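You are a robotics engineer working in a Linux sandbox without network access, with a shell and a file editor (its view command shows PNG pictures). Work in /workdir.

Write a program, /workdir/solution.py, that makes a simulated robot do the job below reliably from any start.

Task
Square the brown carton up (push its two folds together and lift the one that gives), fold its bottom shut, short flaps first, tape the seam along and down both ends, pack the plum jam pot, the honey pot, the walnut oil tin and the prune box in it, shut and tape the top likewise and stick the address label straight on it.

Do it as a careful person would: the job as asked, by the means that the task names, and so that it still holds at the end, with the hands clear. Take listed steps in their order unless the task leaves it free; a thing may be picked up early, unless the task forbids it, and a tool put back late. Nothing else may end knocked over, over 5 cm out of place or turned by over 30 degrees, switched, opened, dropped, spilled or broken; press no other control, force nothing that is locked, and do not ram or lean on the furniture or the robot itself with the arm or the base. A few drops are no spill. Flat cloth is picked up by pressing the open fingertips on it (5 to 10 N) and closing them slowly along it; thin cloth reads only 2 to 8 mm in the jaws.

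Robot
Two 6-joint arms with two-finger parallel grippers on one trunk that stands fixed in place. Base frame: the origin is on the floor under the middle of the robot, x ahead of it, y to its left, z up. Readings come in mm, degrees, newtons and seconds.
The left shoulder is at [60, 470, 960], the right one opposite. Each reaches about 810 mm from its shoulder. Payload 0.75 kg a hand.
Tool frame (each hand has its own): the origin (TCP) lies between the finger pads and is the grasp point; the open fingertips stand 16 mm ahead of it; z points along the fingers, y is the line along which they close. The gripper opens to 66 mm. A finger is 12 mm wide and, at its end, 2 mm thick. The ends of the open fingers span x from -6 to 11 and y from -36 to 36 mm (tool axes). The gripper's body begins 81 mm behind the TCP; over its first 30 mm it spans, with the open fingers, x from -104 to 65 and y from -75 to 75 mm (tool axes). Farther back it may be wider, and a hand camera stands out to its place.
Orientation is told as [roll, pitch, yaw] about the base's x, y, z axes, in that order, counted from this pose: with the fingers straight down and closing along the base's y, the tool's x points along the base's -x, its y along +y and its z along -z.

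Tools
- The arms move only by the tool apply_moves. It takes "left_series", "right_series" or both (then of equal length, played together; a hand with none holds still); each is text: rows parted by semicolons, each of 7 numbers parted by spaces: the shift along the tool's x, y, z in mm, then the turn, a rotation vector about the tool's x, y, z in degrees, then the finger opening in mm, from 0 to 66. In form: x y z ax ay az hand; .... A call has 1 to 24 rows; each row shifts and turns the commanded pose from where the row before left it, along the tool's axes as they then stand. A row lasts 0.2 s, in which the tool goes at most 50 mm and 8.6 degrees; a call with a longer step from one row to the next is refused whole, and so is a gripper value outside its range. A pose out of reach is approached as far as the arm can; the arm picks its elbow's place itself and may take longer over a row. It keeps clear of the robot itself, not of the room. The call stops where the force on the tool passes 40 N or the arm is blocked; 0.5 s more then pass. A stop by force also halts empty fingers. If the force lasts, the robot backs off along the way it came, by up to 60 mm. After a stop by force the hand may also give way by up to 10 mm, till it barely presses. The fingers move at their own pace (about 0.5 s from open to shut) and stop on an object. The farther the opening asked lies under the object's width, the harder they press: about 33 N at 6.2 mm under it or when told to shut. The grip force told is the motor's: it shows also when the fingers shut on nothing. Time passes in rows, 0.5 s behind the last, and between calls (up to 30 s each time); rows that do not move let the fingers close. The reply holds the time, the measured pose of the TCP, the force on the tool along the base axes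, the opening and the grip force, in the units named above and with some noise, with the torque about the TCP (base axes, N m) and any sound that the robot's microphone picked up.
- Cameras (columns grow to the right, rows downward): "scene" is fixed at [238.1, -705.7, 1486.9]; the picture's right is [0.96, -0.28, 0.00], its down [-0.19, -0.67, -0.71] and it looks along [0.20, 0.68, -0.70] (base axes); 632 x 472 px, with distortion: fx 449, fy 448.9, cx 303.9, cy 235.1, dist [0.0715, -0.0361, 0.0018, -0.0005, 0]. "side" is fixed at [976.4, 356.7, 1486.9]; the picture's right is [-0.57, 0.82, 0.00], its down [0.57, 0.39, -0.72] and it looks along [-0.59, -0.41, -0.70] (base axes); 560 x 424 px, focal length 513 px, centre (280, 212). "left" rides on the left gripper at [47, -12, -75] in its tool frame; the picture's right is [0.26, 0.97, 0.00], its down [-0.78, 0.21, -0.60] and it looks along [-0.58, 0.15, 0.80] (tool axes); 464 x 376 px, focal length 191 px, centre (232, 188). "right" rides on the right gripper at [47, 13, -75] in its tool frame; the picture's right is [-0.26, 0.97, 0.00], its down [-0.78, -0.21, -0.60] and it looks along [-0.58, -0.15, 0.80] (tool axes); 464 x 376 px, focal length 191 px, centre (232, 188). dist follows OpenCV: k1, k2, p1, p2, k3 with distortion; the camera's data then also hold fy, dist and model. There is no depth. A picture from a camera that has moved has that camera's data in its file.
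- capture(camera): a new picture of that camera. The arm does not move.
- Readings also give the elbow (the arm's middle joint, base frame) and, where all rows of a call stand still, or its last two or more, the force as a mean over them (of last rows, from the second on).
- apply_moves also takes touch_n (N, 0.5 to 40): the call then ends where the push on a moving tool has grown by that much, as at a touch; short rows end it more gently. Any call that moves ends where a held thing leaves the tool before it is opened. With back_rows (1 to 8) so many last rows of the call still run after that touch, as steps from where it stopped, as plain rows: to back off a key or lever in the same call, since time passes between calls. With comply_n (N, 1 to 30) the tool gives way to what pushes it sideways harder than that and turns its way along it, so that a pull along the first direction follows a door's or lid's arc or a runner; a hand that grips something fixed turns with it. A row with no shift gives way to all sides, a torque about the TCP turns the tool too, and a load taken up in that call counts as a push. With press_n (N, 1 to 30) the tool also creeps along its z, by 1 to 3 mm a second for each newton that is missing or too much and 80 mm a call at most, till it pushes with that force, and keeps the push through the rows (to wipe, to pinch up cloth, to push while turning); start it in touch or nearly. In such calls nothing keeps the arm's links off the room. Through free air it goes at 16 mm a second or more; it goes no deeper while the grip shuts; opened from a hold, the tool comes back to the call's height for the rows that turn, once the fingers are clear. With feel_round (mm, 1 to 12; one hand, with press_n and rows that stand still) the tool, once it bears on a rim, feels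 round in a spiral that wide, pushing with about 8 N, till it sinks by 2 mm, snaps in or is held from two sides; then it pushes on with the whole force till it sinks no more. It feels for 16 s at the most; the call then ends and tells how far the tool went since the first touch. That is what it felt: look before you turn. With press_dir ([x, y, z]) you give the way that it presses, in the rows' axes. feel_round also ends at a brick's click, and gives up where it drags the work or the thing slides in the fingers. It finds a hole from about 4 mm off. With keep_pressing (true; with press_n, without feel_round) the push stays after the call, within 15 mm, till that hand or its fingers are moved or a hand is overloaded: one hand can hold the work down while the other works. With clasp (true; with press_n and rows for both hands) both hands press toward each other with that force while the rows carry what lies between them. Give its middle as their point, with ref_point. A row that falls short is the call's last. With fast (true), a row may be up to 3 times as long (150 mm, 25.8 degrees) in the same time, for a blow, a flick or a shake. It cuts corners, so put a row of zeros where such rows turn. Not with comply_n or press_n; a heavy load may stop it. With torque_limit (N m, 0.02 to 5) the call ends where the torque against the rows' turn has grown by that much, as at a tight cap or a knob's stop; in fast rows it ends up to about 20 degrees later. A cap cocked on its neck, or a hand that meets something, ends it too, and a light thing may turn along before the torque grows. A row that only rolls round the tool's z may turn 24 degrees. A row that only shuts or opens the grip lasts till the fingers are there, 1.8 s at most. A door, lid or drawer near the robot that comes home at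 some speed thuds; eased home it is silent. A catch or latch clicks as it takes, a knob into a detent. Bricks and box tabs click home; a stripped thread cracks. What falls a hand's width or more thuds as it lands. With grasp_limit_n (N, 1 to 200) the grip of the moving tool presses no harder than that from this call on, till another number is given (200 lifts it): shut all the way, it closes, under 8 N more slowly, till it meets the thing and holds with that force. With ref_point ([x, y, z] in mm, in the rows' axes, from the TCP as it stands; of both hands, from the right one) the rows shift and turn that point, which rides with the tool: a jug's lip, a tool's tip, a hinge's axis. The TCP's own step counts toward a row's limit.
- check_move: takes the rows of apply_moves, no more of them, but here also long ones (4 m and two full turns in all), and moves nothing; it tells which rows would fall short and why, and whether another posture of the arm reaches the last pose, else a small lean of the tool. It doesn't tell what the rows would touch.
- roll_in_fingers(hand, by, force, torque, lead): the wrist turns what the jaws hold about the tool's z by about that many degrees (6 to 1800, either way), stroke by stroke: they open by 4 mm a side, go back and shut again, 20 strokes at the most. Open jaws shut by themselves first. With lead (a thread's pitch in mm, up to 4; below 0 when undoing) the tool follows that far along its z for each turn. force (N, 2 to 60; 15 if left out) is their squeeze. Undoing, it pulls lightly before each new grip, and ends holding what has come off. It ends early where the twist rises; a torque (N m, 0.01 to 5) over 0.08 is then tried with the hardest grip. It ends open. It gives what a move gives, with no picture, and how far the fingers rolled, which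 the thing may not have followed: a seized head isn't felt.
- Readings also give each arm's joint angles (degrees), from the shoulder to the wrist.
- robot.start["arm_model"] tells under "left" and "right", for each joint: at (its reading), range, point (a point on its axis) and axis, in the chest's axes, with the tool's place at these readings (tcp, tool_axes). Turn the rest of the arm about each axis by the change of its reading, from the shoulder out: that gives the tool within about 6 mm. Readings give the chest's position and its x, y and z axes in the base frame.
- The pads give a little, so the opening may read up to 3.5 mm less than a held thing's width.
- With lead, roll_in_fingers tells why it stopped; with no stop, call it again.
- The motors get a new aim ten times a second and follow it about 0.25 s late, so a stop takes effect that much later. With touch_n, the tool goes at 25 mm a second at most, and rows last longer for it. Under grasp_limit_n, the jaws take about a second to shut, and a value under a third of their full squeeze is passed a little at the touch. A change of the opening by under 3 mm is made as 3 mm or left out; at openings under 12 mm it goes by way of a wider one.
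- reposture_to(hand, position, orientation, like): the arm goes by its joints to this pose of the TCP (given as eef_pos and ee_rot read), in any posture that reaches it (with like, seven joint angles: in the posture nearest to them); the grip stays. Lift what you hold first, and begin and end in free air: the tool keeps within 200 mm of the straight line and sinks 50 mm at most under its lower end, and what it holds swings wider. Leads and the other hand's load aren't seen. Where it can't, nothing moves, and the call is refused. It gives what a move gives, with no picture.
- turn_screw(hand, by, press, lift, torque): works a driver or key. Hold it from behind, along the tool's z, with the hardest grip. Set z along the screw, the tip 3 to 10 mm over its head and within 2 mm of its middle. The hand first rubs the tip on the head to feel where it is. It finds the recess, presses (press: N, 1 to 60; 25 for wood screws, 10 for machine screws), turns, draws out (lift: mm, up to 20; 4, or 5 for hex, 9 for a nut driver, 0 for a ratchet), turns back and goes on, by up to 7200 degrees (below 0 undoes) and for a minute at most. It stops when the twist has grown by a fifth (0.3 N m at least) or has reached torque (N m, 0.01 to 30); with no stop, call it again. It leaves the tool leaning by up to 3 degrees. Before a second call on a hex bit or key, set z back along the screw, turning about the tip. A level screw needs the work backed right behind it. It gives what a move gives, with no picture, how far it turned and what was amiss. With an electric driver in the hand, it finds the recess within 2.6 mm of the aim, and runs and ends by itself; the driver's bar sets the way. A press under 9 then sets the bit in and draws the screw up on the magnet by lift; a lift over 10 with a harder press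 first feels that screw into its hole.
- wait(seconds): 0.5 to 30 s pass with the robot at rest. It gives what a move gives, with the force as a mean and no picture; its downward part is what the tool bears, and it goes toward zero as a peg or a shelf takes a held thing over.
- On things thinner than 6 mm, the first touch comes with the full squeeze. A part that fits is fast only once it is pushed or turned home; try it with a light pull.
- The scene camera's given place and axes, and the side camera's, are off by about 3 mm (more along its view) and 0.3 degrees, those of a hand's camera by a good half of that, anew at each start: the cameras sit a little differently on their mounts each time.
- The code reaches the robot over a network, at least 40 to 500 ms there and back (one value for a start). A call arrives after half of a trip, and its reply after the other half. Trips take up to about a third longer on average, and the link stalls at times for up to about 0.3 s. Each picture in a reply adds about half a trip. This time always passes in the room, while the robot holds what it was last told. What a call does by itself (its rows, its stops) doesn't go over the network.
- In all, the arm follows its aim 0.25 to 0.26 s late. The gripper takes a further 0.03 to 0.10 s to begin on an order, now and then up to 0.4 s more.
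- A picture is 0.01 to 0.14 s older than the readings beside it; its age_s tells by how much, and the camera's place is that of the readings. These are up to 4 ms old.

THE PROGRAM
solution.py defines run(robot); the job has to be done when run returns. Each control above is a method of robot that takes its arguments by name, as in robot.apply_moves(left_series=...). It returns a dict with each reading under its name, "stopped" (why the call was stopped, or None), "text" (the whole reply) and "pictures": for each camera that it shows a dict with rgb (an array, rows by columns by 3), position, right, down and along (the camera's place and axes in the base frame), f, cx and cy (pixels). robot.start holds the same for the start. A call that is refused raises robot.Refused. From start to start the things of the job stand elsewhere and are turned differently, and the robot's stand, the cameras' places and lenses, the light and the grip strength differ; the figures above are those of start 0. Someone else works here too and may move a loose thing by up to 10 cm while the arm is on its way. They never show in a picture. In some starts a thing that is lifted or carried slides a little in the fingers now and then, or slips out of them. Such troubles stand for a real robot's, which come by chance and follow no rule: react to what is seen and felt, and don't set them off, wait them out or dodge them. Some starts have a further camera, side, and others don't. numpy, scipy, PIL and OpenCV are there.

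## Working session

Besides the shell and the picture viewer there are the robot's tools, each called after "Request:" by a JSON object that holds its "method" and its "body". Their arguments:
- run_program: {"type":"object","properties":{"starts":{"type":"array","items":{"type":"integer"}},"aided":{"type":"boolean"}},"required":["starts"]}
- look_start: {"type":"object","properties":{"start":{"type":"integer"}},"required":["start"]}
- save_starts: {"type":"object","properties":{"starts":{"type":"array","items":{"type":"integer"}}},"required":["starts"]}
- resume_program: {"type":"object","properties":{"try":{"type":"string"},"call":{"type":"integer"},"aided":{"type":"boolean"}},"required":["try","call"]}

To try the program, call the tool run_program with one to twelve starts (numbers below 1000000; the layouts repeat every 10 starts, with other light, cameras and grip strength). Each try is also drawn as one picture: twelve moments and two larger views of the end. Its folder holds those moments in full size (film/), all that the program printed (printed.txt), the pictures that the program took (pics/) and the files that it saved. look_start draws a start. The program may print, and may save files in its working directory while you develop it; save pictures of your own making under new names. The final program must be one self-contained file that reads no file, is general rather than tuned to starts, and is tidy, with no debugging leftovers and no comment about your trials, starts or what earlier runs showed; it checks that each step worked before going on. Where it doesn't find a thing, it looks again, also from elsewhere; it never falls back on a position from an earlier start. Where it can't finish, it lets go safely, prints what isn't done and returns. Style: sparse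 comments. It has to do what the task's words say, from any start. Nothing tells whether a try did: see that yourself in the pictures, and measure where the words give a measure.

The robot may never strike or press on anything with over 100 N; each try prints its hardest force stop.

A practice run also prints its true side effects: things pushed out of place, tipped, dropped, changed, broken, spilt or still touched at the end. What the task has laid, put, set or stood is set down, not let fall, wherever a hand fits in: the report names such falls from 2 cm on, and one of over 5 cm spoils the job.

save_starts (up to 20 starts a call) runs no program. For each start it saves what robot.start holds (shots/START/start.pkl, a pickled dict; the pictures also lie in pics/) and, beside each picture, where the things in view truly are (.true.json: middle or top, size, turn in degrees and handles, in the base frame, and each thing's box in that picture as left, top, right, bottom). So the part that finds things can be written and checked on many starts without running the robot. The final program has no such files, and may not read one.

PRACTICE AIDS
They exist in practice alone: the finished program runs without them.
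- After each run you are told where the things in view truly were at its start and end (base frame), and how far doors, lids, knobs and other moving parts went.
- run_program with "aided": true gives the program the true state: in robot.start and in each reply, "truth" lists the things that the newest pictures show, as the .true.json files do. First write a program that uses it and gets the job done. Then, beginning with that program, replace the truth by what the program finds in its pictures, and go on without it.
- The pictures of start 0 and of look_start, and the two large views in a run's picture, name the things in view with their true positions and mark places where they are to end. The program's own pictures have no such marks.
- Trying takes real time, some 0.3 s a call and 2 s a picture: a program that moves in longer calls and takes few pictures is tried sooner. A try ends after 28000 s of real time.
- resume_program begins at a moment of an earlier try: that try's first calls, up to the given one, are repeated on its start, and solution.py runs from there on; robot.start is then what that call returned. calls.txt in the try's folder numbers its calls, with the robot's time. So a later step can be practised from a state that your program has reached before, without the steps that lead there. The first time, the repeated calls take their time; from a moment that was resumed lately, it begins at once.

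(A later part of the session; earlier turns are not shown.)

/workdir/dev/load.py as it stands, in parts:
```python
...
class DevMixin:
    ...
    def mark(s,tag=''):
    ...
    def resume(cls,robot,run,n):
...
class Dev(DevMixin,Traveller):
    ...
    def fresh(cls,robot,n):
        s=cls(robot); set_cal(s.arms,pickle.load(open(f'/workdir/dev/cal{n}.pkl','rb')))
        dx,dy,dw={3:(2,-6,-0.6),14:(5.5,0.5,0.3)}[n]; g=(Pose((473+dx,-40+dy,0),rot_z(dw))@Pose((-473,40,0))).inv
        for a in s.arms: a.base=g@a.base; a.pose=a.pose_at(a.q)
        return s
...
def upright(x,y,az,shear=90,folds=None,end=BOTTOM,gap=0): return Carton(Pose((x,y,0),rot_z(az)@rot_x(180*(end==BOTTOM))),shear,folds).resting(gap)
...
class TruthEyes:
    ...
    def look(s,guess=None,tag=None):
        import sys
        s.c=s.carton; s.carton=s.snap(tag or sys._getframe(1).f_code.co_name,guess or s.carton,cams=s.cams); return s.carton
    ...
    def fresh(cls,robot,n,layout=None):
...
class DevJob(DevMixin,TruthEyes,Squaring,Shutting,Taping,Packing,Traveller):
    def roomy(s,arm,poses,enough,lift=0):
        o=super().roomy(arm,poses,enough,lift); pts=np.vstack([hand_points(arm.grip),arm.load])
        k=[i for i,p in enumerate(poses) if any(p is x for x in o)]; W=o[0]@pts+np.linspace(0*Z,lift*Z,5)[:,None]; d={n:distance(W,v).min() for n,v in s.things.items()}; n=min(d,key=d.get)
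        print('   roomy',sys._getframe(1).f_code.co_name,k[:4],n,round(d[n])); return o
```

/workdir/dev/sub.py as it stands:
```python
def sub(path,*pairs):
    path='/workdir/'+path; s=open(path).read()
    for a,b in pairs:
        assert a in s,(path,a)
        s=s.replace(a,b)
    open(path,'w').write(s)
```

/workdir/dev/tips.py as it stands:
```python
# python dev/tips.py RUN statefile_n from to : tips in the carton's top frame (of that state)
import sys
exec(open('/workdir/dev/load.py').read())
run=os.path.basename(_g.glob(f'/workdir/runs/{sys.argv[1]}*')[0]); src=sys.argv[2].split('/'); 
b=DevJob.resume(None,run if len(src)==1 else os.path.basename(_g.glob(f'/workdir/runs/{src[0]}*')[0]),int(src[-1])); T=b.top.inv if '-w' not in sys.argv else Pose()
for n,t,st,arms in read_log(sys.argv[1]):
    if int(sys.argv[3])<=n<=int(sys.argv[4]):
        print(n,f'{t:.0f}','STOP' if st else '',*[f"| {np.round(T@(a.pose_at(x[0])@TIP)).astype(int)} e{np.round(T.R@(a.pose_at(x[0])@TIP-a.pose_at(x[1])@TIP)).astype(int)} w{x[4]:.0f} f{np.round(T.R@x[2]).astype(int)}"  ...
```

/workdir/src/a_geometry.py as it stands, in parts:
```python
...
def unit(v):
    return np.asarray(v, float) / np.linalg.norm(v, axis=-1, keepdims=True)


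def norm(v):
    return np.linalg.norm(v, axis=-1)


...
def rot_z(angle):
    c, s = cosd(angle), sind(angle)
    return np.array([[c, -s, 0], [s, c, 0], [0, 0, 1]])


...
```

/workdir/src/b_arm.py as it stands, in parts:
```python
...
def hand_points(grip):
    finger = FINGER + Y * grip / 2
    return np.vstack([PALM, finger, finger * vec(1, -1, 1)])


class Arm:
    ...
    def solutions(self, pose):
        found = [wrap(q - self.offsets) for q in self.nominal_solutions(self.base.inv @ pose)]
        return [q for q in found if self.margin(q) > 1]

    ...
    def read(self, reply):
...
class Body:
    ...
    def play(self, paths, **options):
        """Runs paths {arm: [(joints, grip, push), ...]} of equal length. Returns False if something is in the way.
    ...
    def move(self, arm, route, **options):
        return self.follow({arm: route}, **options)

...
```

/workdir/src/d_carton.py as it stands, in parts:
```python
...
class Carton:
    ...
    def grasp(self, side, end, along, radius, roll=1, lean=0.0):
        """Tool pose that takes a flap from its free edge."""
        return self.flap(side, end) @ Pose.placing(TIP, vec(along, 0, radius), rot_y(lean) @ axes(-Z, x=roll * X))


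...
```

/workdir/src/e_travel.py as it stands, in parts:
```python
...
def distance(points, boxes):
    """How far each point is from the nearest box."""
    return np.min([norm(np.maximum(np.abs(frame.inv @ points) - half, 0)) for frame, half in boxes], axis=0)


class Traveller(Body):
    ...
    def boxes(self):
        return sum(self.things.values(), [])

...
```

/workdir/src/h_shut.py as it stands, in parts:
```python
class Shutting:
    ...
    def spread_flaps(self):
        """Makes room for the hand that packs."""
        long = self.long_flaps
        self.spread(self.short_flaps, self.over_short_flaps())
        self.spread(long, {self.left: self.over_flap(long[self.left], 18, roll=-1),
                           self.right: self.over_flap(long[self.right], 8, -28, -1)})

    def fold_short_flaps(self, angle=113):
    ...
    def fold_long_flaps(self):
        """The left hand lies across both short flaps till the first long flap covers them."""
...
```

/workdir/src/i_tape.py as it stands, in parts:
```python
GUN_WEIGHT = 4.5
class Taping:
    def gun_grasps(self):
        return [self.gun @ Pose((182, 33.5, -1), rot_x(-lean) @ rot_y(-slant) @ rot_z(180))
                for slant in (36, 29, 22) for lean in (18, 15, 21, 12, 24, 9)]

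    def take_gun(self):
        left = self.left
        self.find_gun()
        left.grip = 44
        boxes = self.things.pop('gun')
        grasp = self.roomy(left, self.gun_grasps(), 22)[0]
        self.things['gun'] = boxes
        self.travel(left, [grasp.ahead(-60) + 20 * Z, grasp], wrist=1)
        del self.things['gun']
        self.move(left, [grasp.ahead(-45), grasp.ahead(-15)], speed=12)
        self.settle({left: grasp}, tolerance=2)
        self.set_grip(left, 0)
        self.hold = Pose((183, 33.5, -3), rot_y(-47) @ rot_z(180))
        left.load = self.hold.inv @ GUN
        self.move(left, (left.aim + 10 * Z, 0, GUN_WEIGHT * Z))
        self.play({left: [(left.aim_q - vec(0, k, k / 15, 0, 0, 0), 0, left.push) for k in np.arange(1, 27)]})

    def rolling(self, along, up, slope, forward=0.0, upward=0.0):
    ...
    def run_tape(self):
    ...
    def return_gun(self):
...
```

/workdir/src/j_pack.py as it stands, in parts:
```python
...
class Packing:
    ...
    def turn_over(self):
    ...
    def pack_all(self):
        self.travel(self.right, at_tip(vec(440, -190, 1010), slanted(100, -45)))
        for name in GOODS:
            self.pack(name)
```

Request:
{"method": "resume_program", "body": {"try": "072_start3", "call": 217, "aided": true}}

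```text
start 3: the program ran to its end; ended at 304 s after 11 calls; force stops 2, the hardest at 40 N; side effects: pk carton back bottom is still touched; pk carton front bottom is still touched; picture: runs/074_start3/film.png
truly, at the start (base frame, mm): brown carton middle [473.0, 35.0, 742.0], turned -90.0 degrees; plum jam pot middle [407.0, 255.0, 771.0], turned -152.0 degrees; brown carton inside top [428.0, 35.0, 818.0], turned -90.0 degrees; honey pot middle [384.0, 364.0, 771.0], turned 133.0 degrees; walnut oil tin middle [505.0, 248.0, 770.0], turned 145.0 degrees; prune box middle [498.0, 345.0, 760.0], turned 54.0 degrees; address label middle [410.0, -340.0, 815.0], turned -90.0 degrees; brown carton back bottom flap middle [384.0, -115.0, 751.0], turned to 0.0 degrees (shut 90.0, open 0.0); brown carton left bottom flap middle [388.0, 70.0, 748.0], turned to 0.0 degrees (shut 90.0, open 0.0); brown carton right bottom flap middle [388.0, -150.0, 744.0], turned to -0.0 degrees (shut 90.0, open 0.0); brown carton front bottom flap middle [384.0, 35.0, 742.0], turned to 0.0 degrees (shut 90.0, open 0.0); brown carton left wall middle [473.0, 70.0, 748.0], turned to 2.0 degrees (shut 90.0, open 0.0); brown carton back wall middle [473.0, -115.0, 751.0], turned to 178.0 degrees (shut 90.0, open 0.0); brown carton right wall middle [473.0, -150.0, 744.0], turned to 2.0 degrees (shut 90.0, open 0.0); brown carton left top flap middle [558.0, 70.0, 748.0], turned to 0.0 degrees (shut 90.0, open 0.0); red tape gun middle [677.0, 211.0, 769.0], turned -90.0 degrees
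truly, at the end (base frame, mm): brown carton middle [324.0, 97.0, 866.0], turned -134.0 degrees; plum jam pot middle [407.0, 255.0, 771.0], turned -152.0 degrees; brown carton inside top [379.0, 43.0, 911.0], turned -134.0 degrees; honey pot middle [384.0, 364.0, 771.0], turned 133.0 degrees; prune box middle [498.0, 345.0, 760.0], turned 54.0 degrees; address label middle [410.0, -340.0, 815.0], turned -90.0 degrees; brown carton back bottom flap middle [403.0, 11.0, 924.0], turned to 80.2 degrees (shut 90.0, open 0.0); brown carton front bottom flap middle [352.0, 70.0, 922.0], turned to 82.3 degrees (shut 90.0, open 0.0); red tape gun middle [723.0, 228.0, 769.0], turned -100.0 degrees; brown carton back wall middle [430.0, -15.0, 866.0], turned to 92.6 degrees (shut 90.0, open 0.0); brown carton right bottom flap middle [327.0, -13.0, 913.0], turned to 89.5 degrees (shut 90.0, open 0.0); brown carton back top flap middle [429.0, -14.0, 778.0], turned to 1.8 degrees (shut 90.0, open 0.0); brown carton right wall middle [299.0, -39.0, 866.0], turned to 87.4 degrees (shut 90.0, open 0.0); brown carton right top flap middle [300.0, -39.0, 781.0], turned to 0.6 degrees (shut 90.0, open 0.0); leaflet middle [834.0, -170.0, 873.0], turned -90.0 degrees; leaflet middle [1101.0, 90.0, 873.0], turned 90.0 degrees
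truly, parts that move: brown carton back bottom flap turns from 90 (shut) to 0 (open) degrees: 0 at the start, 0 to 90.3 on the way, 80.2 at the end; brown carton left bottom flap turns from 90 (shut) to 0 (open) degrees: 0 at the start, 0 to 0 on the way, 0 at the end; brown carton right bottom flap turns from 90 (shut) to 0 (open) degrees: -0 at the start, -0 to 90 on the way, 89.5 at the end; brown carton front bottom flap turns from 90 (shut) to 0 (open) degrees: 0 at the start, 0 to 90.3 on the way, 82.3 at the end; brown carton left wall turns from 90 (shut) to 0 (open) degrees: 2 at the start, 2 to 2 on the way, 2 at the end; brown carton back wall turns from 90 (shut) to 0 (open) degrees: 178 at the start, 92.6 to 178 on the way, 92.6 at the end; brown carton right wall turns from 90 (shut) to 0 (open) degrees: 2 at the start, 2 to 87.4 on the way, 87.4 at the end; brown carton left top flap turns from 90 (shut) to 0 (open) degrees: 0 at the start, 0 to 0 on the way, 0 at the end
(-0.7, -0.4, -0.4) True [61.4 50.7 53.5] e [-0.4  0.  -0. ] Fr 12 Fz -12 z 785
(-0.7, -0.4, -0.4) True [61.  49.5 53.4] e [-0.7  0.8 -0.3] Fr 13 Fz -13 z 796
(-0.7, -0.4, -0.4) True [60.8 49.5 52.8] e [-1.2  0.4 -0.1] Fr 23 Fz -15 z 799
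(-0.7, -0.4, -0.4) True [60.8 49.3 52.4] e [-1.9  0.2 -0.1] Fr 27 Fz -19 z 801
  >> 222 stopped in row 3 (left hand): the force on the tool passed its limit a []
(-0.7, -0.4, -0.4) False [60.7 49.3 51.8] e [0. 0. 0.] Fr 34 Fz -22 z 802
(-0.7, -0.4, -0.4) True [60.7 49.3 51.2] e [-0.7 -0.4  0.2] Fr 22 Fz -16 z 803
(-0.7, -0.4, -0.4) True [60.7 48.8 51.1] e [-1.4 -0.3 -0.1] Fr 27 Fz -21 z 805
  >> 225 stopped in row 3 (left hand): the force on the tool passed its limit a []
(-0.7, -0.4, -0.4) False [60.6 48.2 50.8] e [0. 0. 0.] Fr 30 Fz -23 z 810
(0, 0, 0) True [60.5 48.3 50.6] e [ 0.1 -0.1  0.2] Fr 20 Fz -6 z 812
(-0.7, -0.4, -0.4) True [59.4 46.9 50.6] e [ 0.5  0.9 -0.2] Fr 5 Fz -7 z 833
(-0.7, -0.4, -0.4) True [58.5 46.6 50. ] e [0.7 0.8 0. ] Fr 17 Fz -6 z 846
```

```bash
cd /workdir
cat > tmp/t.py <<'E'
exec(open('/workdir/dev/load.py').read())
class Fake: 
    start=pickle.load(open('/workdir/shots/3/start.pkl','rb'))
for lay in range(10):
    b=DevJob.fresh(Fake(),3,lay); L=b.left; L.grip=44; del b.things['gun']; b.things['carton']=upright(378,40,45,folds={(s,BOTTOM):90 for s in LONG+SHORT}).boxes()
    import io,contextlib
    with contextlib.redirect_stdout(io.StringIO()): g=b.roomy(L,b.gun_grasps(),22)[0]
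    inward=unit((L.shoulder-g.p)*(1,1,0)); q=[q for q in L.solutions(g) if q[4]>0][0]
    o=[]
    for ang in (0,-25,25):
      w=rot_z(ang)@inward; row=[]
      for d,up in ((25,5),(50,20),(75,50),(90,100)):
        pts=b.gun@GUN; frac=np.clip(GUN[:,0]/182,0,2); pts=pts+d*w+(min(up,40)*frac+max(0,up-40))[:,None]*Z
        hp=(g+d*w+up*Z)@hand_points(22)
        row.append((round(distance(pts,b.boxes).min()),round(distance(hp,b.boxes).min())))
      o.append(row)
    print(lay,g.p,'reach %.0f'%norm((g.p-L.shoulder)[:2]),q[1:3],*o[:2])
E
python tmp/t.py
```

```text
0 [685.2 259.3 770. ] reach 660 [64.4 47.9] [(128, 83), (104, 81), (82, 78), (73, 112)] [(134, 94), (117, 89), (101, 88), (93, 122)]
1 [660. 253. 770.] reach 638 [64.1 47.5] [(31, 19), (11, 14), (0, 8), (29, 51)] [(37, 25), (19, 24), (0, 31), (27, 64)]
2 [660. 253. 770.] reach 638 [64.1 47.5] [(13, 7), (0, 0), (0, 0), (25, 49)] [(19, 11), (1, 6), (0, 13), (20, 58)]
3 [660. 253. 770.] reach 638 [62.2 51.9] [(64, 21), (39, 34), (15, 35), (34, 59)] [(68, 22), (51, 36), (32, 49), (35, 82)]
4 [660. 253. 770.] reach 638 [64.1 47.5] [(23, 18), (2, 22), (0, 23), (22, 60)] [(30, 19), (13, 14), (0, 32), (17, 74)]
5 [671.2 254.3 770. ] reach 648 [64.6 46.5] [(33, 10), (8, 2), (0, 5), (33, 51)] [(37, 14), (15, 9), (0, 18), (27, 54)]
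6 [671. 249. 770.] reach 650 [63.5 49.8] [(62, 24), (39, 31), (27, 47), (30, 77)] [(68, 23), (50, 30), (43, 46), (40, 87)]
7 [676. 260. 770.] reach 651 [62.  48.5] [(35, 15), (14, 15), (24, 28), (54, 70)] [(42, 14), (23, 14), (8, 27), (53, 70)]
8 [680.2 243.3 770. ] reach 660 [63.1 46.9] [(21, 12), (4, 9), (7, 19), (43, 69)] [(20, 18), (4, 17), (2, 29), (46, 71)]
9 [652.6 251.9 770. ] reach 631 [58.7 59.1] [(29, 18), (6, 10), (0, 10), (28, 51)] [(36, 23), (19, 21), (3, 32), (22, 67)]
```

```bash
cd /workdir && python - <<'E'
exec(open('/workdir/dev/sub.py').read())
sub('src/i_tape.py',('''        self.move(left, (left.aim + 10 * Z, 0, GUN_WEIGHT * Z))
        self.play({left: [(left.aim_q - vec(0, k, k / 15, 0, 0, 0), 0, left.push) for k in np.arange(1, 27)]})
''','''        inward = (left.shoulder - grasp.p) * vec(1, 1, 0)
        drawn = lambda reach, up: grasp + unit(inward) * max(0, norm(inward) - reach) + up * Z
        # The shoulder cannot lift the gun at full stretch.
        self.move(left, [(drawn(615, 8), 0, Z), (drawn(604, 35), 0, GUN_WEIGHT * Z), drawn(598, 80), drawn(560, 200)], speed=10)
'''))
E
cat > solution.py <<'E'
exec(open('/workdir/dev/load.py').read())
def run(robot):
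    b=DevJob.resume(robot,'068_start3',205)
    b.take_gun(); b.mark('gun'); b.run_tape(); b.look(); b.mark('taped'); b.return_gun(); b.mark('gun back')
    b.turn_over(); b.mark('turned'); b.spread_flaps(); b.mark('spread'); b.pack_all(); b.mark('packed')
    b.fold_short_flaps(); b.mark('short'); b.fold_long_flaps(); b.mark('held')
    b.take_gun(); b.mark('gun'); b.run_tape(); b.look(); b.mark('taped'); b.return_gun(); b.mark('gun back')
E
python dev/dry.py 3 | tail -1
```

```text
dry ok 307 calls
```

Request:
{"method": "resume_program", "body": {"try": "068_start3", "call": 205, "aided": true}}

```text
start 3: the program ran to its end; ended at 809 s after 372 calls; force stops 1, the hardest at 40 N; side effects: none; picture: runs/075_start3/film.png
truly, at the start (base frame, mm): brown carton middle [473.0, 35.0, 742.0], turned -90.0 degrees; plum jam pot middle [407.0, 255.0, 771.0], turned -152.0 degrees; brown carton inside top [428.0, 35.0, 818.0], turned -90.0 degrees; honey pot middle [384.0, 364.0, 771.0], turned 133.0 degrees; walnut oil tin middle [505.0, 248.0, 770.0], turned 145.0 degrees; prune box middle [498.0, 345.0, 760.0], turned 54.0 degrees; address label middle [410.0, -340.0, 815.0], turned -90.0 degrees; brown carton back bottom flap middle [384.0, -115.0, 751.0], turned to 0.0 degrees (shut 90.0, open 0.0); brown carton left bottom flap middle [388.0, 70.0, 748.0], turned to 0.0 degrees (shut 90.0, open 0.0); brown carton right bottom flap middle [388.0, -150.0, 744.0], turned to -0.0 degrees (shut 90.0, open 0.0); brown carton front bottom flap middle [384.0, 35.0, 742.0], turned to 0.0 degrees (shut 90.0, open 0.0); brown carton left wall middle [473.0, 70.0, 748.0], turned to 2.0 degrees (shut 90.0, open 0.0); brown carton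 back wall middle [473.0, -115.0, 751.0], turned to 178.0 degrees (shut 90.0, open 0.0); brown carton right wall middle [473.0, -150.0, 744.0], turned to 2.0 degrees (shut 90.0, open 0.0); brown carton left top flap middle [558.0, 70.0, 748.0], turned to 0.0 degrees (shut 90.0, open 0.0); red tape gun middle [677.0, 211.0, 769.0], turned -90.0 degrees
truly, at the end (base frame, mm): brown carton middle [450.0, -53.0, 792.0], turned -135.0 degrees; plum jam pot middle [429.0, -28.0, 774.0], turned -112.0 degrees; address label middle [410.0, -340.0, 815.0], turned -90.0 degrees; brown carton right top flap middle [341.0, -52.0, 839.0], turned to 90.0 degrees (shut 90.0, open 0.0); red tape gun middle [661.0, 213.0, 769.0], turned -85.0 degrees; brown carton front top flap middle [423.0, -26.0, 843.0], turned to 90.3 degrees (shut 90.0, open 0.0); brown carton right wall middle [315.0, -80.0, 792.0], turned to 87.4 degrees (shut 90.0, open 0.0); brown carton back top flap middle [364.0, 24.0, 843.0], turned to 90.3 degrees (shut 90.0, open 0.0); brown carton front bottom flap middle [423.0, -26.0, 742.0], turned to 90.0 degrees (shut 90.0, open 0.0); brown carton back wall middle [337.0, 51.0, 792.0], turned to 92.6 degrees (shut 90.0, open 0.0); label feeder middle [436.0, -340.0, 777.0], turned -90.0 degrees; brown carton left wall middle [473.0, 78.0, 792.0], turned to 87.4 degrees (shut 90.0, open 0.0); checked napkin middle [554.0, 655.0, 744.0], its own corners [[523.0, 707.0, 741.0], [403.0, 478.0, 749.0], [592.0, 722.0, 741.0], [720.0, 801.0, 741.0]], 65% lying open; wide iron stand middle [405.0, -525.0, 770.0], turned -90.0 degrees
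truly, parts that move: brown carton back bottom flap turns from 90 (shut) to 0 (open) degrees: 0 at the start, 0 to 90.3 on the way, 90 at the end; brown carton left bottom flap turns from 90 (shut) to 0 (open) degrees: 0 at the start, 0 to 89.9 on the way, 89.7 at the end; brown carton right bottom flap turns from 90 (shut) to 0 (open) degrees: -0 at the start, -0 to 90 on the way, 89.7 at the end; brown carton front bottom flap turns from 90 (shut) to 0 (open) degrees: 0 at the start, 0 to 90.3 on the way, 90 at the end; brown carton left wall turns from 90 (shut) to 0 (open) degrees: 2 at the start, 2 to 87.4 on the way, 87.4 at the end; brown carton back wall turns from 90 (shut) to 0 (open) degrees: 178 at the start, 92.6 to 178 on the way, 92.6 at the end; brown carton right wall turns from 90 (shut) to 0 (open) degrees: 2 at the start, 2 to 87.4 on the way, 87.4 at the end; brown carton left top flap turns from 90 (shut) to 0 (open) degrees: 0 at the start, -73.8 to 113.8 on the way, 90 at the end
5.0 up[0.0, -0.0, 1.0] sh87 ft=-38 fb=90 bt=-38 bb=90 lt=-36 lb=90 rt=-36 rb=90
pack 429 p[393.6  -1.  792.3] az45.0 up[0.0, -0.0, 1.0] sh87 ft=-38 fb=90 bt=-38 bb=90 lt=-36 lb=90 rt=-36 rb=90
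MARK packed 430
fold_short_flaps 435 p[393.7  -1.1 792.3] az45.0 up[0.0, -0.0, 1.0] sh87 ft=-38 fb=90 bt=-38 bb=90 lt=-36 lb=90 rt=-36 rb=90
expect 449 p[393.7  -1.1 792.3] az44.9 up[0.0, -0.0, 1.0] sh87 ft=-38 fb=90 bt=-38 bb=90 lt=58 lb=90 rt=57 rb=90
MARK short 450
fold_long_flaps 460 p[393.6  -1.1 792.3] az44.9 up[0.0, -0.0, 1.0] sh87 ft=-38 fb=90 bt=-38 bb=90 lt=58 lb=90 rt=57 rb=90
expect 479 p[393.7  -1.  792.3] az44.9 up[0.0, -0.0, 1.0] sh87 ft=90 fb=90 bt=-38 bb=90 lt=90 lb=90 rt=90 rb=90
expect 497 p[393.7  -1.  792.3] az44.9 up[0.0, 0.0, 1.0] sh87 ft=90 fb=90 bt=90 bb=90 lt=90 lb=90 rt=90 rb=90
fold_long_flaps 506 p[393.7  -1.  792.3] az44.9 up[0.0, -0.0, 1.0] sh87 ft=90 fb=90 bt=90 bb=90 lt=90 lb=90 rt=90 rb=90
MARK held 507
   gun [618.9  70.4 769. ] 94.21456765710774
   roomy take_gun [0, 1, 2, 3] carton 189
MARK gun 518
   H 523 [182.6  33.8   2.6] [  1.  -41.4  -0.2] roller [-149.9   23.5  -48.4] rigid [-149.5    0.7  -49.9] carton [ -0.    0.  -50.5] 45.0 [90, 90, 90, 90]
  >> 528 None ['heard: rip']
  >> 530 None ['heard: snap, rip']
  >> 532 None ['heard: rip']
  >> 533 None ['heard: rip']
  >> 536 None ['heard: rip']
  >> 537 None ['heard: rip']
   H 539 [184.7  32.6   3.8] [ -0.7 -41.4   1.3] roller [-70.2   2.5  14.8] rigid [-66.    0.8  17.5] carton [ -0.1   0.1 -50.5] 44.9 [90, 90, 90, 90]
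  >> 541 None ['heard: rip']
  >> 542 None ['heard: rip']
  >> 543 None ['heard: rip']
  >> 544 None ['heard: rip']
  >> 545 None ['heard: rip']
  >> 546 None ['heard: rip']
   H 548 [184.9  33.1   3.3] [  0.9 -41.1   0.2] roller [86.5 -0.3 14.4] rigid [87.7 -0.5 14.5] carton [ -0.   -0.  -50.5] 44.9 [90, 90, 90, 90]
  >> 553 None ['heard: rip']
  >> 558 None ['heard: rip']
  >> 559 None ['heard: snap, rip']
   H 561 [186.6  31.6   3.2] [ -1.3 -41.4  -2.5] roller [125.5  -2.1 -58.6] rigid [121.8  -1.2 -52.1] carton [ -0.   -0.  -50.5] 44.9 [90, 90, 90, 90]
  >> 562 None ['heard: snap']
run 564 p[393.7  -1.  792.3] az44.9 up[0.0, -0.0, 1.0] sh87 ft=90 fb=90 bt=90 bb=90 lt=90 lb=90 rt=90 rb=90
MARK taped 565
   H 567 [188.6  32.2   4.2] [ -0.5 -42.6  -1.7] roller [179.5  -1.9  46.7] rigid [176.1   0.7  52.3] carton [ -0.    0.  -50.5] 44.9 [90, 90, 90, 90]
   roomy return_gun [4, 5, 6, 7] carton 94
   gun [623.8  68.4 769. ] 95.4013693496947
MARK gun back 577
```

```bash
cd /workdir
head -75 runs/075_start3/printed.txt | cut -c1-170 | grep -v "\['heard: rip'\]"
```

```text
   gun [626.5  71.  769. ] 90.0
   roomy take_gun [0, 1, 2, 4] walnut oil tin 35
MARK gun 216
   H 221 [180.8  33.8   2.2] [ -9.3 -39.2   3.5] roller [-149.6   35.6  -43.6] rigid [-148.3    0.5  -48.4] carton [  0.1  -0.4 -50.3] 45.8 [90, 90, 90, 90]
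   H 237 [182.4  32.9   0.1] [  4.  -41.3  -1. ] roller [-70.7  -9.4  15.3] rigid [-67.9   1.6  17.1] carton [ -0.1  -2.3 -50.5] 45.8 [90, 90, 90, 90]
  >> 239 None ['heard: rip, rip']
  >> 243 None ['heard: rip, rip']
   H 246 [183.3  32.9   1.7] [  0.4 -40.6   0.4] roller [85.5  0.8 14.5] rigid [87.5 -2.7 15. ] carton [  0.2  -0.3 -50.4] 45.7 [90, 90, 90, 90]
   H 259 [184.9  32.    1.7] [ -0.6 -40.7  -2.3] roller [124.3   0.3 -60.7] rigid [121.2   0.4 -54.9] carton [ -1.8   1.1 -49.7] 45.9 [90, 90, 90, 90]
  >> 260 None ['heard: snap']
run 262 p[378.   40.1 866.4] az45.8 up[0.0, 0.0, -1.0] sh87 fb=90 bb=90 lb=90 rb=90
MARK taped 263
   H 265 [186.2  32.4   1.7] [ -0.5 -41.7  -1.7] roller [178.4  -2.2  47.7] rigid [174.6   1.3  52.4] carton [ -0.   -0.  -50.5] 45.8 [90, 90, 90, 90]
   roomy return_gun [4, 5, 6, 7] prune box 28
   gun [618.9  70.4 769. ] 94.21543827967426
MARK gun back 275
turn_over 283 p[378.1  40.2 866.5] az45.8 up[0.0, 0.0, -1.0] sh87 fb=90 bb=90 lb=90 rb=90
  >> 293 stopped in row 2 (right hand): the force on the tool passed its limit  []
turn_over 296 p[382.5   9.1 858.1] az50.9 up[0.02, -0.0, 1.0] sh87 fb=90 bb=90 lb=90 rt=-2 rb=90
MARK turned 297
  >> 298 None ['heard: thud']
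spread 305 p[396.3   2.  792.4] az44.9 up[-0.0, 0.0, 1.0] sh87 fb=90 bb=90 lb=90 rb=90
expect 317 p[393.7   1.6 792.4] az45.4 up[-0.0, 0.0, 1.0] sh87 fb=90 bb=90 lt=-36 lb=90 rt=-36 rb=90
spread 323 p[393.8   1.6 792.3] az45.4 up[-0.0, 0.0, 1.0] sh87 fb=90 bb=90 lt=-36 lb=90 rt=-36 rb=90
expect 335 p[393.7  -1.  792.3] az45.0 up[0.0, -0.0, 1.0] sh87 ft=-38 fb=90 bt=-38 bb=90 lt=-36 lb=90 rt=-36 rb=90
MARK spread 336
   roomy pack [0, 1, 3, 4] carton 26
pack 349 p[393.7  -1.1 792.3] az45.0 up[0.0, -0.0, 1.0] sh87 ft=-38 fb=90 bt=-38 bb=90 lt=-36 lb=90 rt=-36 rb=90
pack 359 p[393.7  -1.1 792.3] az45.0 up[0.0, -0.0, 1.0] sh87 ft=-38 fb=90 bt=-38 bb=90 lt=-36 lb=90 rt=-36 rb=90
   roomy pack [0, 1, 2, 3] prune box 49
pack 371 p[393.8  -1.  792.3] az45.0 up[0.0, -0.0, 1.0] sh87 ft=-38 fb=90 bt=-38 bb=90 lt=-36 lb=90 rt=-36 rb=90
pack 381 p[393.8  -1.  792.3] az45.0 up[0.0, -0.0, 1.0] sh87 ft=-38 fb=90 bt=-38 bb=90 lt=-36 lb=90 rt=-36 rb=90
   roomy pack [0, 1] carton 19
pack 393 p[393.7  -1.  792.3] az45.0 up[0.0, -0.0, 1.0] sh87 ft=-38 fb=90 bt=-38 bb=90 lt=-36 lb=90 rt=-36 rb=90
pack 406 p[393.7  -1.  792.3] az44.9 up[0.0, -0.0, 1.0] sh87 ft=-38 fb=90 bt=-38 bb=90 lt=-36 lb=90 rt=-36 rb=90
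   roomy pack [0, 1, 2] gun 46
pack 419 p[393.8  -1.  792.3] az45.0 up[0.0, -0.0, 1.0] sh87 ft=-38 fb=90 bt=-38 bb=90 lt=-36 lb=90 rt=-36 rb=90
pack 429 p[393.6  -1.  792.3] az45.0 up[0.0, -0.0, 1.0] sh87 ft=-38 fb=90 bt=-38 bb=90 lt=-36 lb=90 rt=-36 rb=90
MARK packed 430
fold_short_flaps 435 p[393.7  -1.1 792.3] az45.0 up[0.0, -0.0, 1.0] sh87 ft=-38 fb=90 bt=-38 bb=90 lt=-36 lb=90 rt=-36 rb=90
expect 449 p[393.7  -1.1 792.3] az44.9 up[0.0, -0.0, 1.0] sh87 ft=-38 fb=90 bt=-38 bb=90 lt=58 lb=90 rt=57 rb=90
MARK short 450
fold_long_flaps 460 p[393.6  -1.1 792.3] az44.9 up[0.0, -0.0, 1.0] sh87 ft=-38 fb=90 bt=-38 bb=90 lt=58 lb=90 rt=57 rb=90
expect 479 p[393.7  -1.  792.3] az44.9 up[0.0, -0.0, 1.0] sh87 ft=90 fb=90 bt=-38 bb=90 lt=90 lb=90 rt=90 rb=90
expect 497 p[393.7  -1.  792.3] az44.9 up[0.0, 0.0, 1.0] sh87 ft=90 fb=90 bt=90 bb=90 lt=90 lb=90 rt=90 rb=90
fold_long_flaps 506 p[393.7  -1.  792.3] az44.9 up[0.0, -0.0, 1.0] sh87 ft=90 fb=90 bt=90 bb=90 lt=90 lb=90 rt=90 rb=90
MARK held 507
   gun [618.9  70.4 769. ] 94.21456765710774
   roomy take_gun [0, 1, 2, 3] carton 189
MARK gun 518
   H 523 [182.6  33.8   2.6] [  1.  -41.4  -0.2] roller [-149.9   23.5  -48.4] rigid [-149.5    0.7  -49.9] carton [ -0.    0.  -50.5] 45.0 [90, 90, 90, 90]
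  >> 530 None ['heard: snap, rip']
   H 539 [184.7  32.6   3.8] [ -0.7 -41.4   1.3] roller [-70.2   2.5  14.8] rigid [-66.    0.8  17.5] carton [ -0.1   0.1 -50.5] 44.9 [90, 90, 90, 90]
   H 548 [184.9  33.1   3.3] [  0.9 -41.1   0.2] roller [86.5 -0.3 14.4] rigid [87.7 -0.5 14.5] carton [ -0.   -0.  -50.5] 44.9 [90, 90, 90, 90]
```

View /workdir/runs/075_start3/film.png

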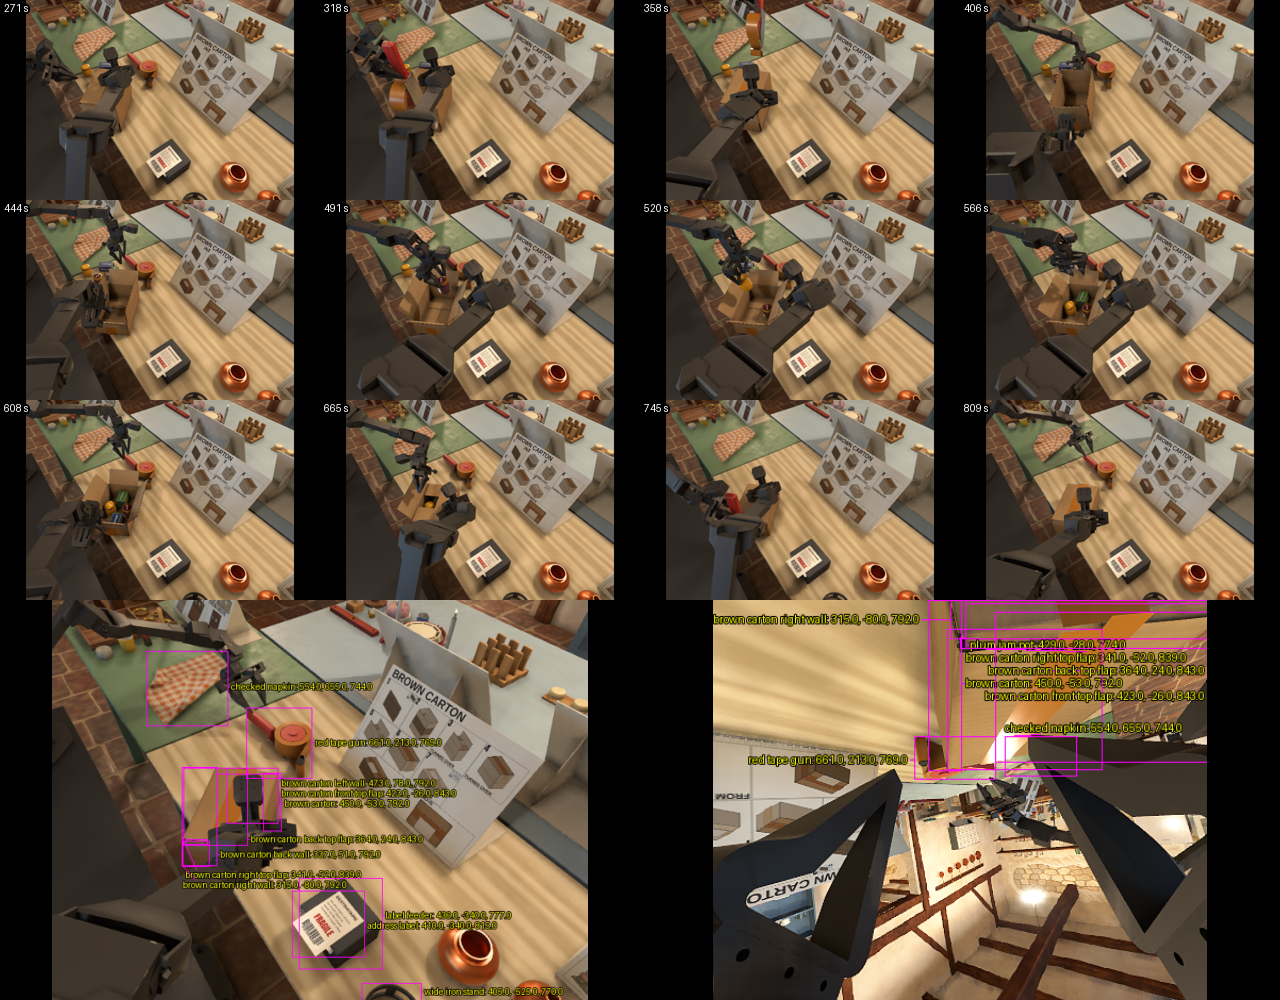

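```bash
cd /workdir && python - <<'E'
exec(open('/workdir/dev/load.py').read())
for r in ('066','075'):
    d=_g.glob(f'runs/{r}*')[0]; print(r,[ (os.path.basename(f),time.strftime('%H:%M:%S',time.gmtime(os.path.getmtime(f)))) for f in (d+'/solution.py',d+'/film.png',d+'/log.pkl')], len(_g.glob(d+'/v*.pkl')))
E
ls -la --time-style=full-iso solution.py; python dev/tips.py 075 275 283 299 -w; sed -n 1,400p runs/075_start3/calls.txt | tail -3
```

```text
066 [('solution.py', '01:34:31'), ('film.png', '00:00:00'), ('log.pkl', '01:43:32')] 20
075 [('solution.py', '02:21:23'), ('film.png', '00:00:00'), ('log.pkl', '02:39:17')] 54
-rw-r--r-- 1 agent agent 503 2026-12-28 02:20:52.168666988 +0000 solution.py
284 387  | [476 146 860] e[-1  4 -7] w40 f[2 0 3] | [277 -62 863] e[-2  0 -4] w40 f[-3 -7  5]
285 388  | [470 136 850] e[-2  2 -6] w40 f[3 0 4] | [284 -56 852] e[-2  0 -2] w40 f[-3 -6  5]
286 389  | [466 131 849] e[-2  2 -9] w39 f[22 -7 -6] | [289 -52 851] e[-3 -2 -3] w40 f[ -6 -10   3]
287 391  | [468 131 855] e[-1  2 -5] w38 f[16  6 -7] | [291 -51 850] e[-1 -2 -5] w38 f[-12 -16   5]
288 396  | [431  94 918] e[-45 -31  75] w39 f[-10  17   4] | [ 433 -137  918] e[113 -67  77] w39 f[ -8 -15   4]
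289 402  | [423 103 944] e[-52 -23 101] w39 f[13  6 -4] | [ 425 -145  943] e[105 -75 101] w39 f[12 -6 -5]
290 405  | [471 128 836] e[-5  3 -7] w38 f[-11  18   2] | [331 -79 838] e[10 -9 -4] w39 f[ -3 -10   7]
291 406  | [469 128 822] e[-5  1  0] w39 f[ 4 15 11] | [329 -79 824] e[10 -7  1] w39 f[ -8 -20  13]
292 407  | [475 128 821] e[-3  1  8] w40 f[-6 19 14] | [330 -76 821] e[17 -9  8] w40 f[-13 -28  20]
293 408 STOP | [478 128 821] e[ 0  1 19] w40 f[12 -5 -2] | [331 -74 821] e[24 -9 18] w40 f[-2 -2 -3]
294 410  | [481 130 822] e[ 3  3 19] w40 f[-8 20 16] | [332 -72 821] e[25 -7 18] w40 f[-15 -29  22]
295 413  | [460 108 885] e[-32 -42   8] w41 f[ -6 -12  -7] | [309 -91 888] e[ 7  3 11] w41 f[10 17 -9]
297 414  | [460 108 886] e[-32 -41   9] w41 f[ -4 -12  -7] | [308 -91 888] e[ 7  3 11] w41 f[ 9 15 -7]
298 417  | [ 619  163 1090] e[-4 -1  7] w66 f[20 -5  0] | [303 -92 887] e[1 1 9] w40 f[ 1  3 -1]
299 420  | [ 452   94 1010] e[-4  0  4] w66 f[ 6 -6 -3] | [303 -92 886] e[1 1 9] w40 f[ 1  2 -1]
398 556.0 s apply_moves
399 557.3 s apply_moves
400 558.7 s apply_moves
```

```bash
cd /workdir && cat dev/crops.py; ls runs/075_start3/v0{2,5}*.pkl | tr '\n' ' '; python dev/crops.py 075 scene 390 10 830 200 3 3 262 283 296 305 564; python dev/tips.py 075 507 523 563 | cut -d'|' -f1,2
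```

```text
# python dev/crops.py RUN cam x y z half scale cols [n n n] -> tmp/a.png ; cam in scene|side|left|right
import sys
exec(open('/workdir/dev/load.py').read())
run,cam=sys.argv[1:3]; x,y,z,h,sc,cols=map(float,sys.argv[3:9]); want=[int(a) for a in sys.argv[9:]]; ims=[]; h=int(h)
for p in sorted(_g.glob(f'/workdir/runs/{run}*/v*.pkl')):
    v=load_view(p); n=int(os.path.basename(p)[1:5]); name=v.arm or ('scene' if v.rgb.shape[1]>600 else 'side')
    if name not in cam.split(',') or want and n not in want: continue
    im=v.rgb[:,:,::-1]
    if h:
        c=v.project(vec(x,y,z)).astype(int); im=cv2.copyMakeBorder(im,h,h,h,h,0)[max(0,c[1]):max(0,c[1])+2*h,max(0,c[0]):max(0,c[0])+2*h]
    im=cv2.resize(im,None,fx=sc,fy=sc,interpolation=cv2.INTER_CUBIC if sc>1 else cv2.INTER_AREA); cv2.putText(im,str(n),(3,14),0,0.5,(255,255,0)); ims.append(im)
tile(ims,int(cols))
runs/075_start3/v0206.pkl runs/075_start3/v0220.pkl runs/075_start3/v0221.pkl runs/075_start3/v0236.pkl runs/075_start3/v0237.pkl runs/075_start3/v0245.pkl runs/075_start3/v0246.pkl runs/075_start3/v0258.pkl runs/075_start3/v0259.pkl runs/075_start3/v0262.pkl runs/075_start3/v0264.pkl runs/075_start3/v0265.pkl runs/075_start3/v0274.pkl runs/075_start3/v0283.pkl runs/075_start3/v0296.pkl runs/075_start3/v0506.pkl runs/075_start3/v0508.pkl runs/075_start3/v0522.pkl runs/075_start3/v0523.pkl runs/075_start3/v0538.pkl runs/075_start3/v0539.pkl runs/075_start3/v0547.pkl runs/075_start3/v0548.pkl runs/075_start3/v0560.pkl runs/075_start3/v0561.pkl runs/075_start3/v0564.pkl runs/075_start3/v0566.pkl runs/075_start3/v0567.pkl runs/075_start3/v0576.pkl 524 741  | [-189  -12  102] e[-1  1 -7] w22 f[-15 -20  -6] 
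525 742  | [-188  -12  104] e[ 0  1 -9] w22 f[ -3  -5 -12] 
526 743  | [-188  -13  109] e[ 0  1 -7] w22 f[ -2  -5 -12] 
527 744  | [-178  -10  110] e[-6  4 -6] w22 f[-14 -20  -6] 
528 745  | [-171  -12  111] e[-11   4  -4] w22 f[-19 -17  -7] 
529 745  | [-165  -12  110] e[-9  4 -3] w22 f[-17 -18  -7] 
530 746  | [-163  -15  133] e[-8  1  1] w22 f[ -9  -5 -12] 
531 748  | [-162  -14  150] e[-6  1  1] w22 f[ -6  -4 -12] 
532 749  | [-162  -15  164] e[-4  0  1] w22 f[ -7  -5 -11] 
533 750  | [-137  -19  185] e[14 -6  5] w22 f[-10 -17  -3] 
534 751  | [-139  -16  190] e[15 -7  2] w22 f[-13 -20  -2] 
535 752  | [-138  -12  187] e[11 -5 -6] w22 f[-13 -20  -3] 
536 753  | [-114  -12  187] e[17 -5 -3] w22 f[-10 -16   2] 
537 754  | [-105  -12  187] e[15 -3 -1] w22 f[ -9 -14   5] 
540 758  | [-105  -11  186] e[16 -2 -1] w22 f[ -8 -11   4] 
541 759  | [-70 -13 188] e[11 -2 -3] w22 f[ -7 -15   3] 
542 761  | [-44 -13 188] e[ 9 -1 -2] w22 f[ -6 -15   3] 
543 762  | [-18 -13 188] e[ 9 -1 -2] w22 f[ -5 -14   4] 
544 764  | [ 27 -13 190] e[ 8  0 -1] w22 f[ -3 -14   3] 
545 766  | [ 83 -15 189] e[ 8 -1 -1] w22 f[-1  3  7] 
546 768  | [125 -14 186] e[ 8 -1 -1] w22 f[-4 10  1] 
549 770  | [126 -14 185] e[ 9 -1 -1] w22 f[-3  9  2] 
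550 771  | [126 -14 185] e[ 9 -1 -1] w22 f[-3  7  2] 
551 772  | [126 -14 185] e[ 9 -1 -1] w22 f[-3  7  2] 
552 774  | [126 -14 186] e[ 9 -1 -1] w22 f[-2  8  2] 
553 775  | [159 -14 180] e[ 9  0 -2] w22 f[-3  9  0] 
554 777  | [203 -12 165] e[14  2 -7] w22 f[-7 13 -5] 
555 779  | [236 -13 149] e[11  2 -4] w22 f[-9 13 -4] 
556 781  | [257 -14 122] e[10  2 -1] w22 f[-6 13  0] 
557 782  | [258 -12  95] e[11  4 -6] w22 f[3 0 0] 
558 783  | [257 -13  77] e[13  5 -7] w22 f[2 5 0] 
559 784  | [256 -14  62] e[12  5 -5] w22 f[6 2 1] 
562 788  | [290 -14 186] e[ 2 -1 -6] w22 f[  3  -4 -11] 
563 792  | [290 -14 189] e[ 1  0 -3] w22 f[ 5 -8 -8] 
```

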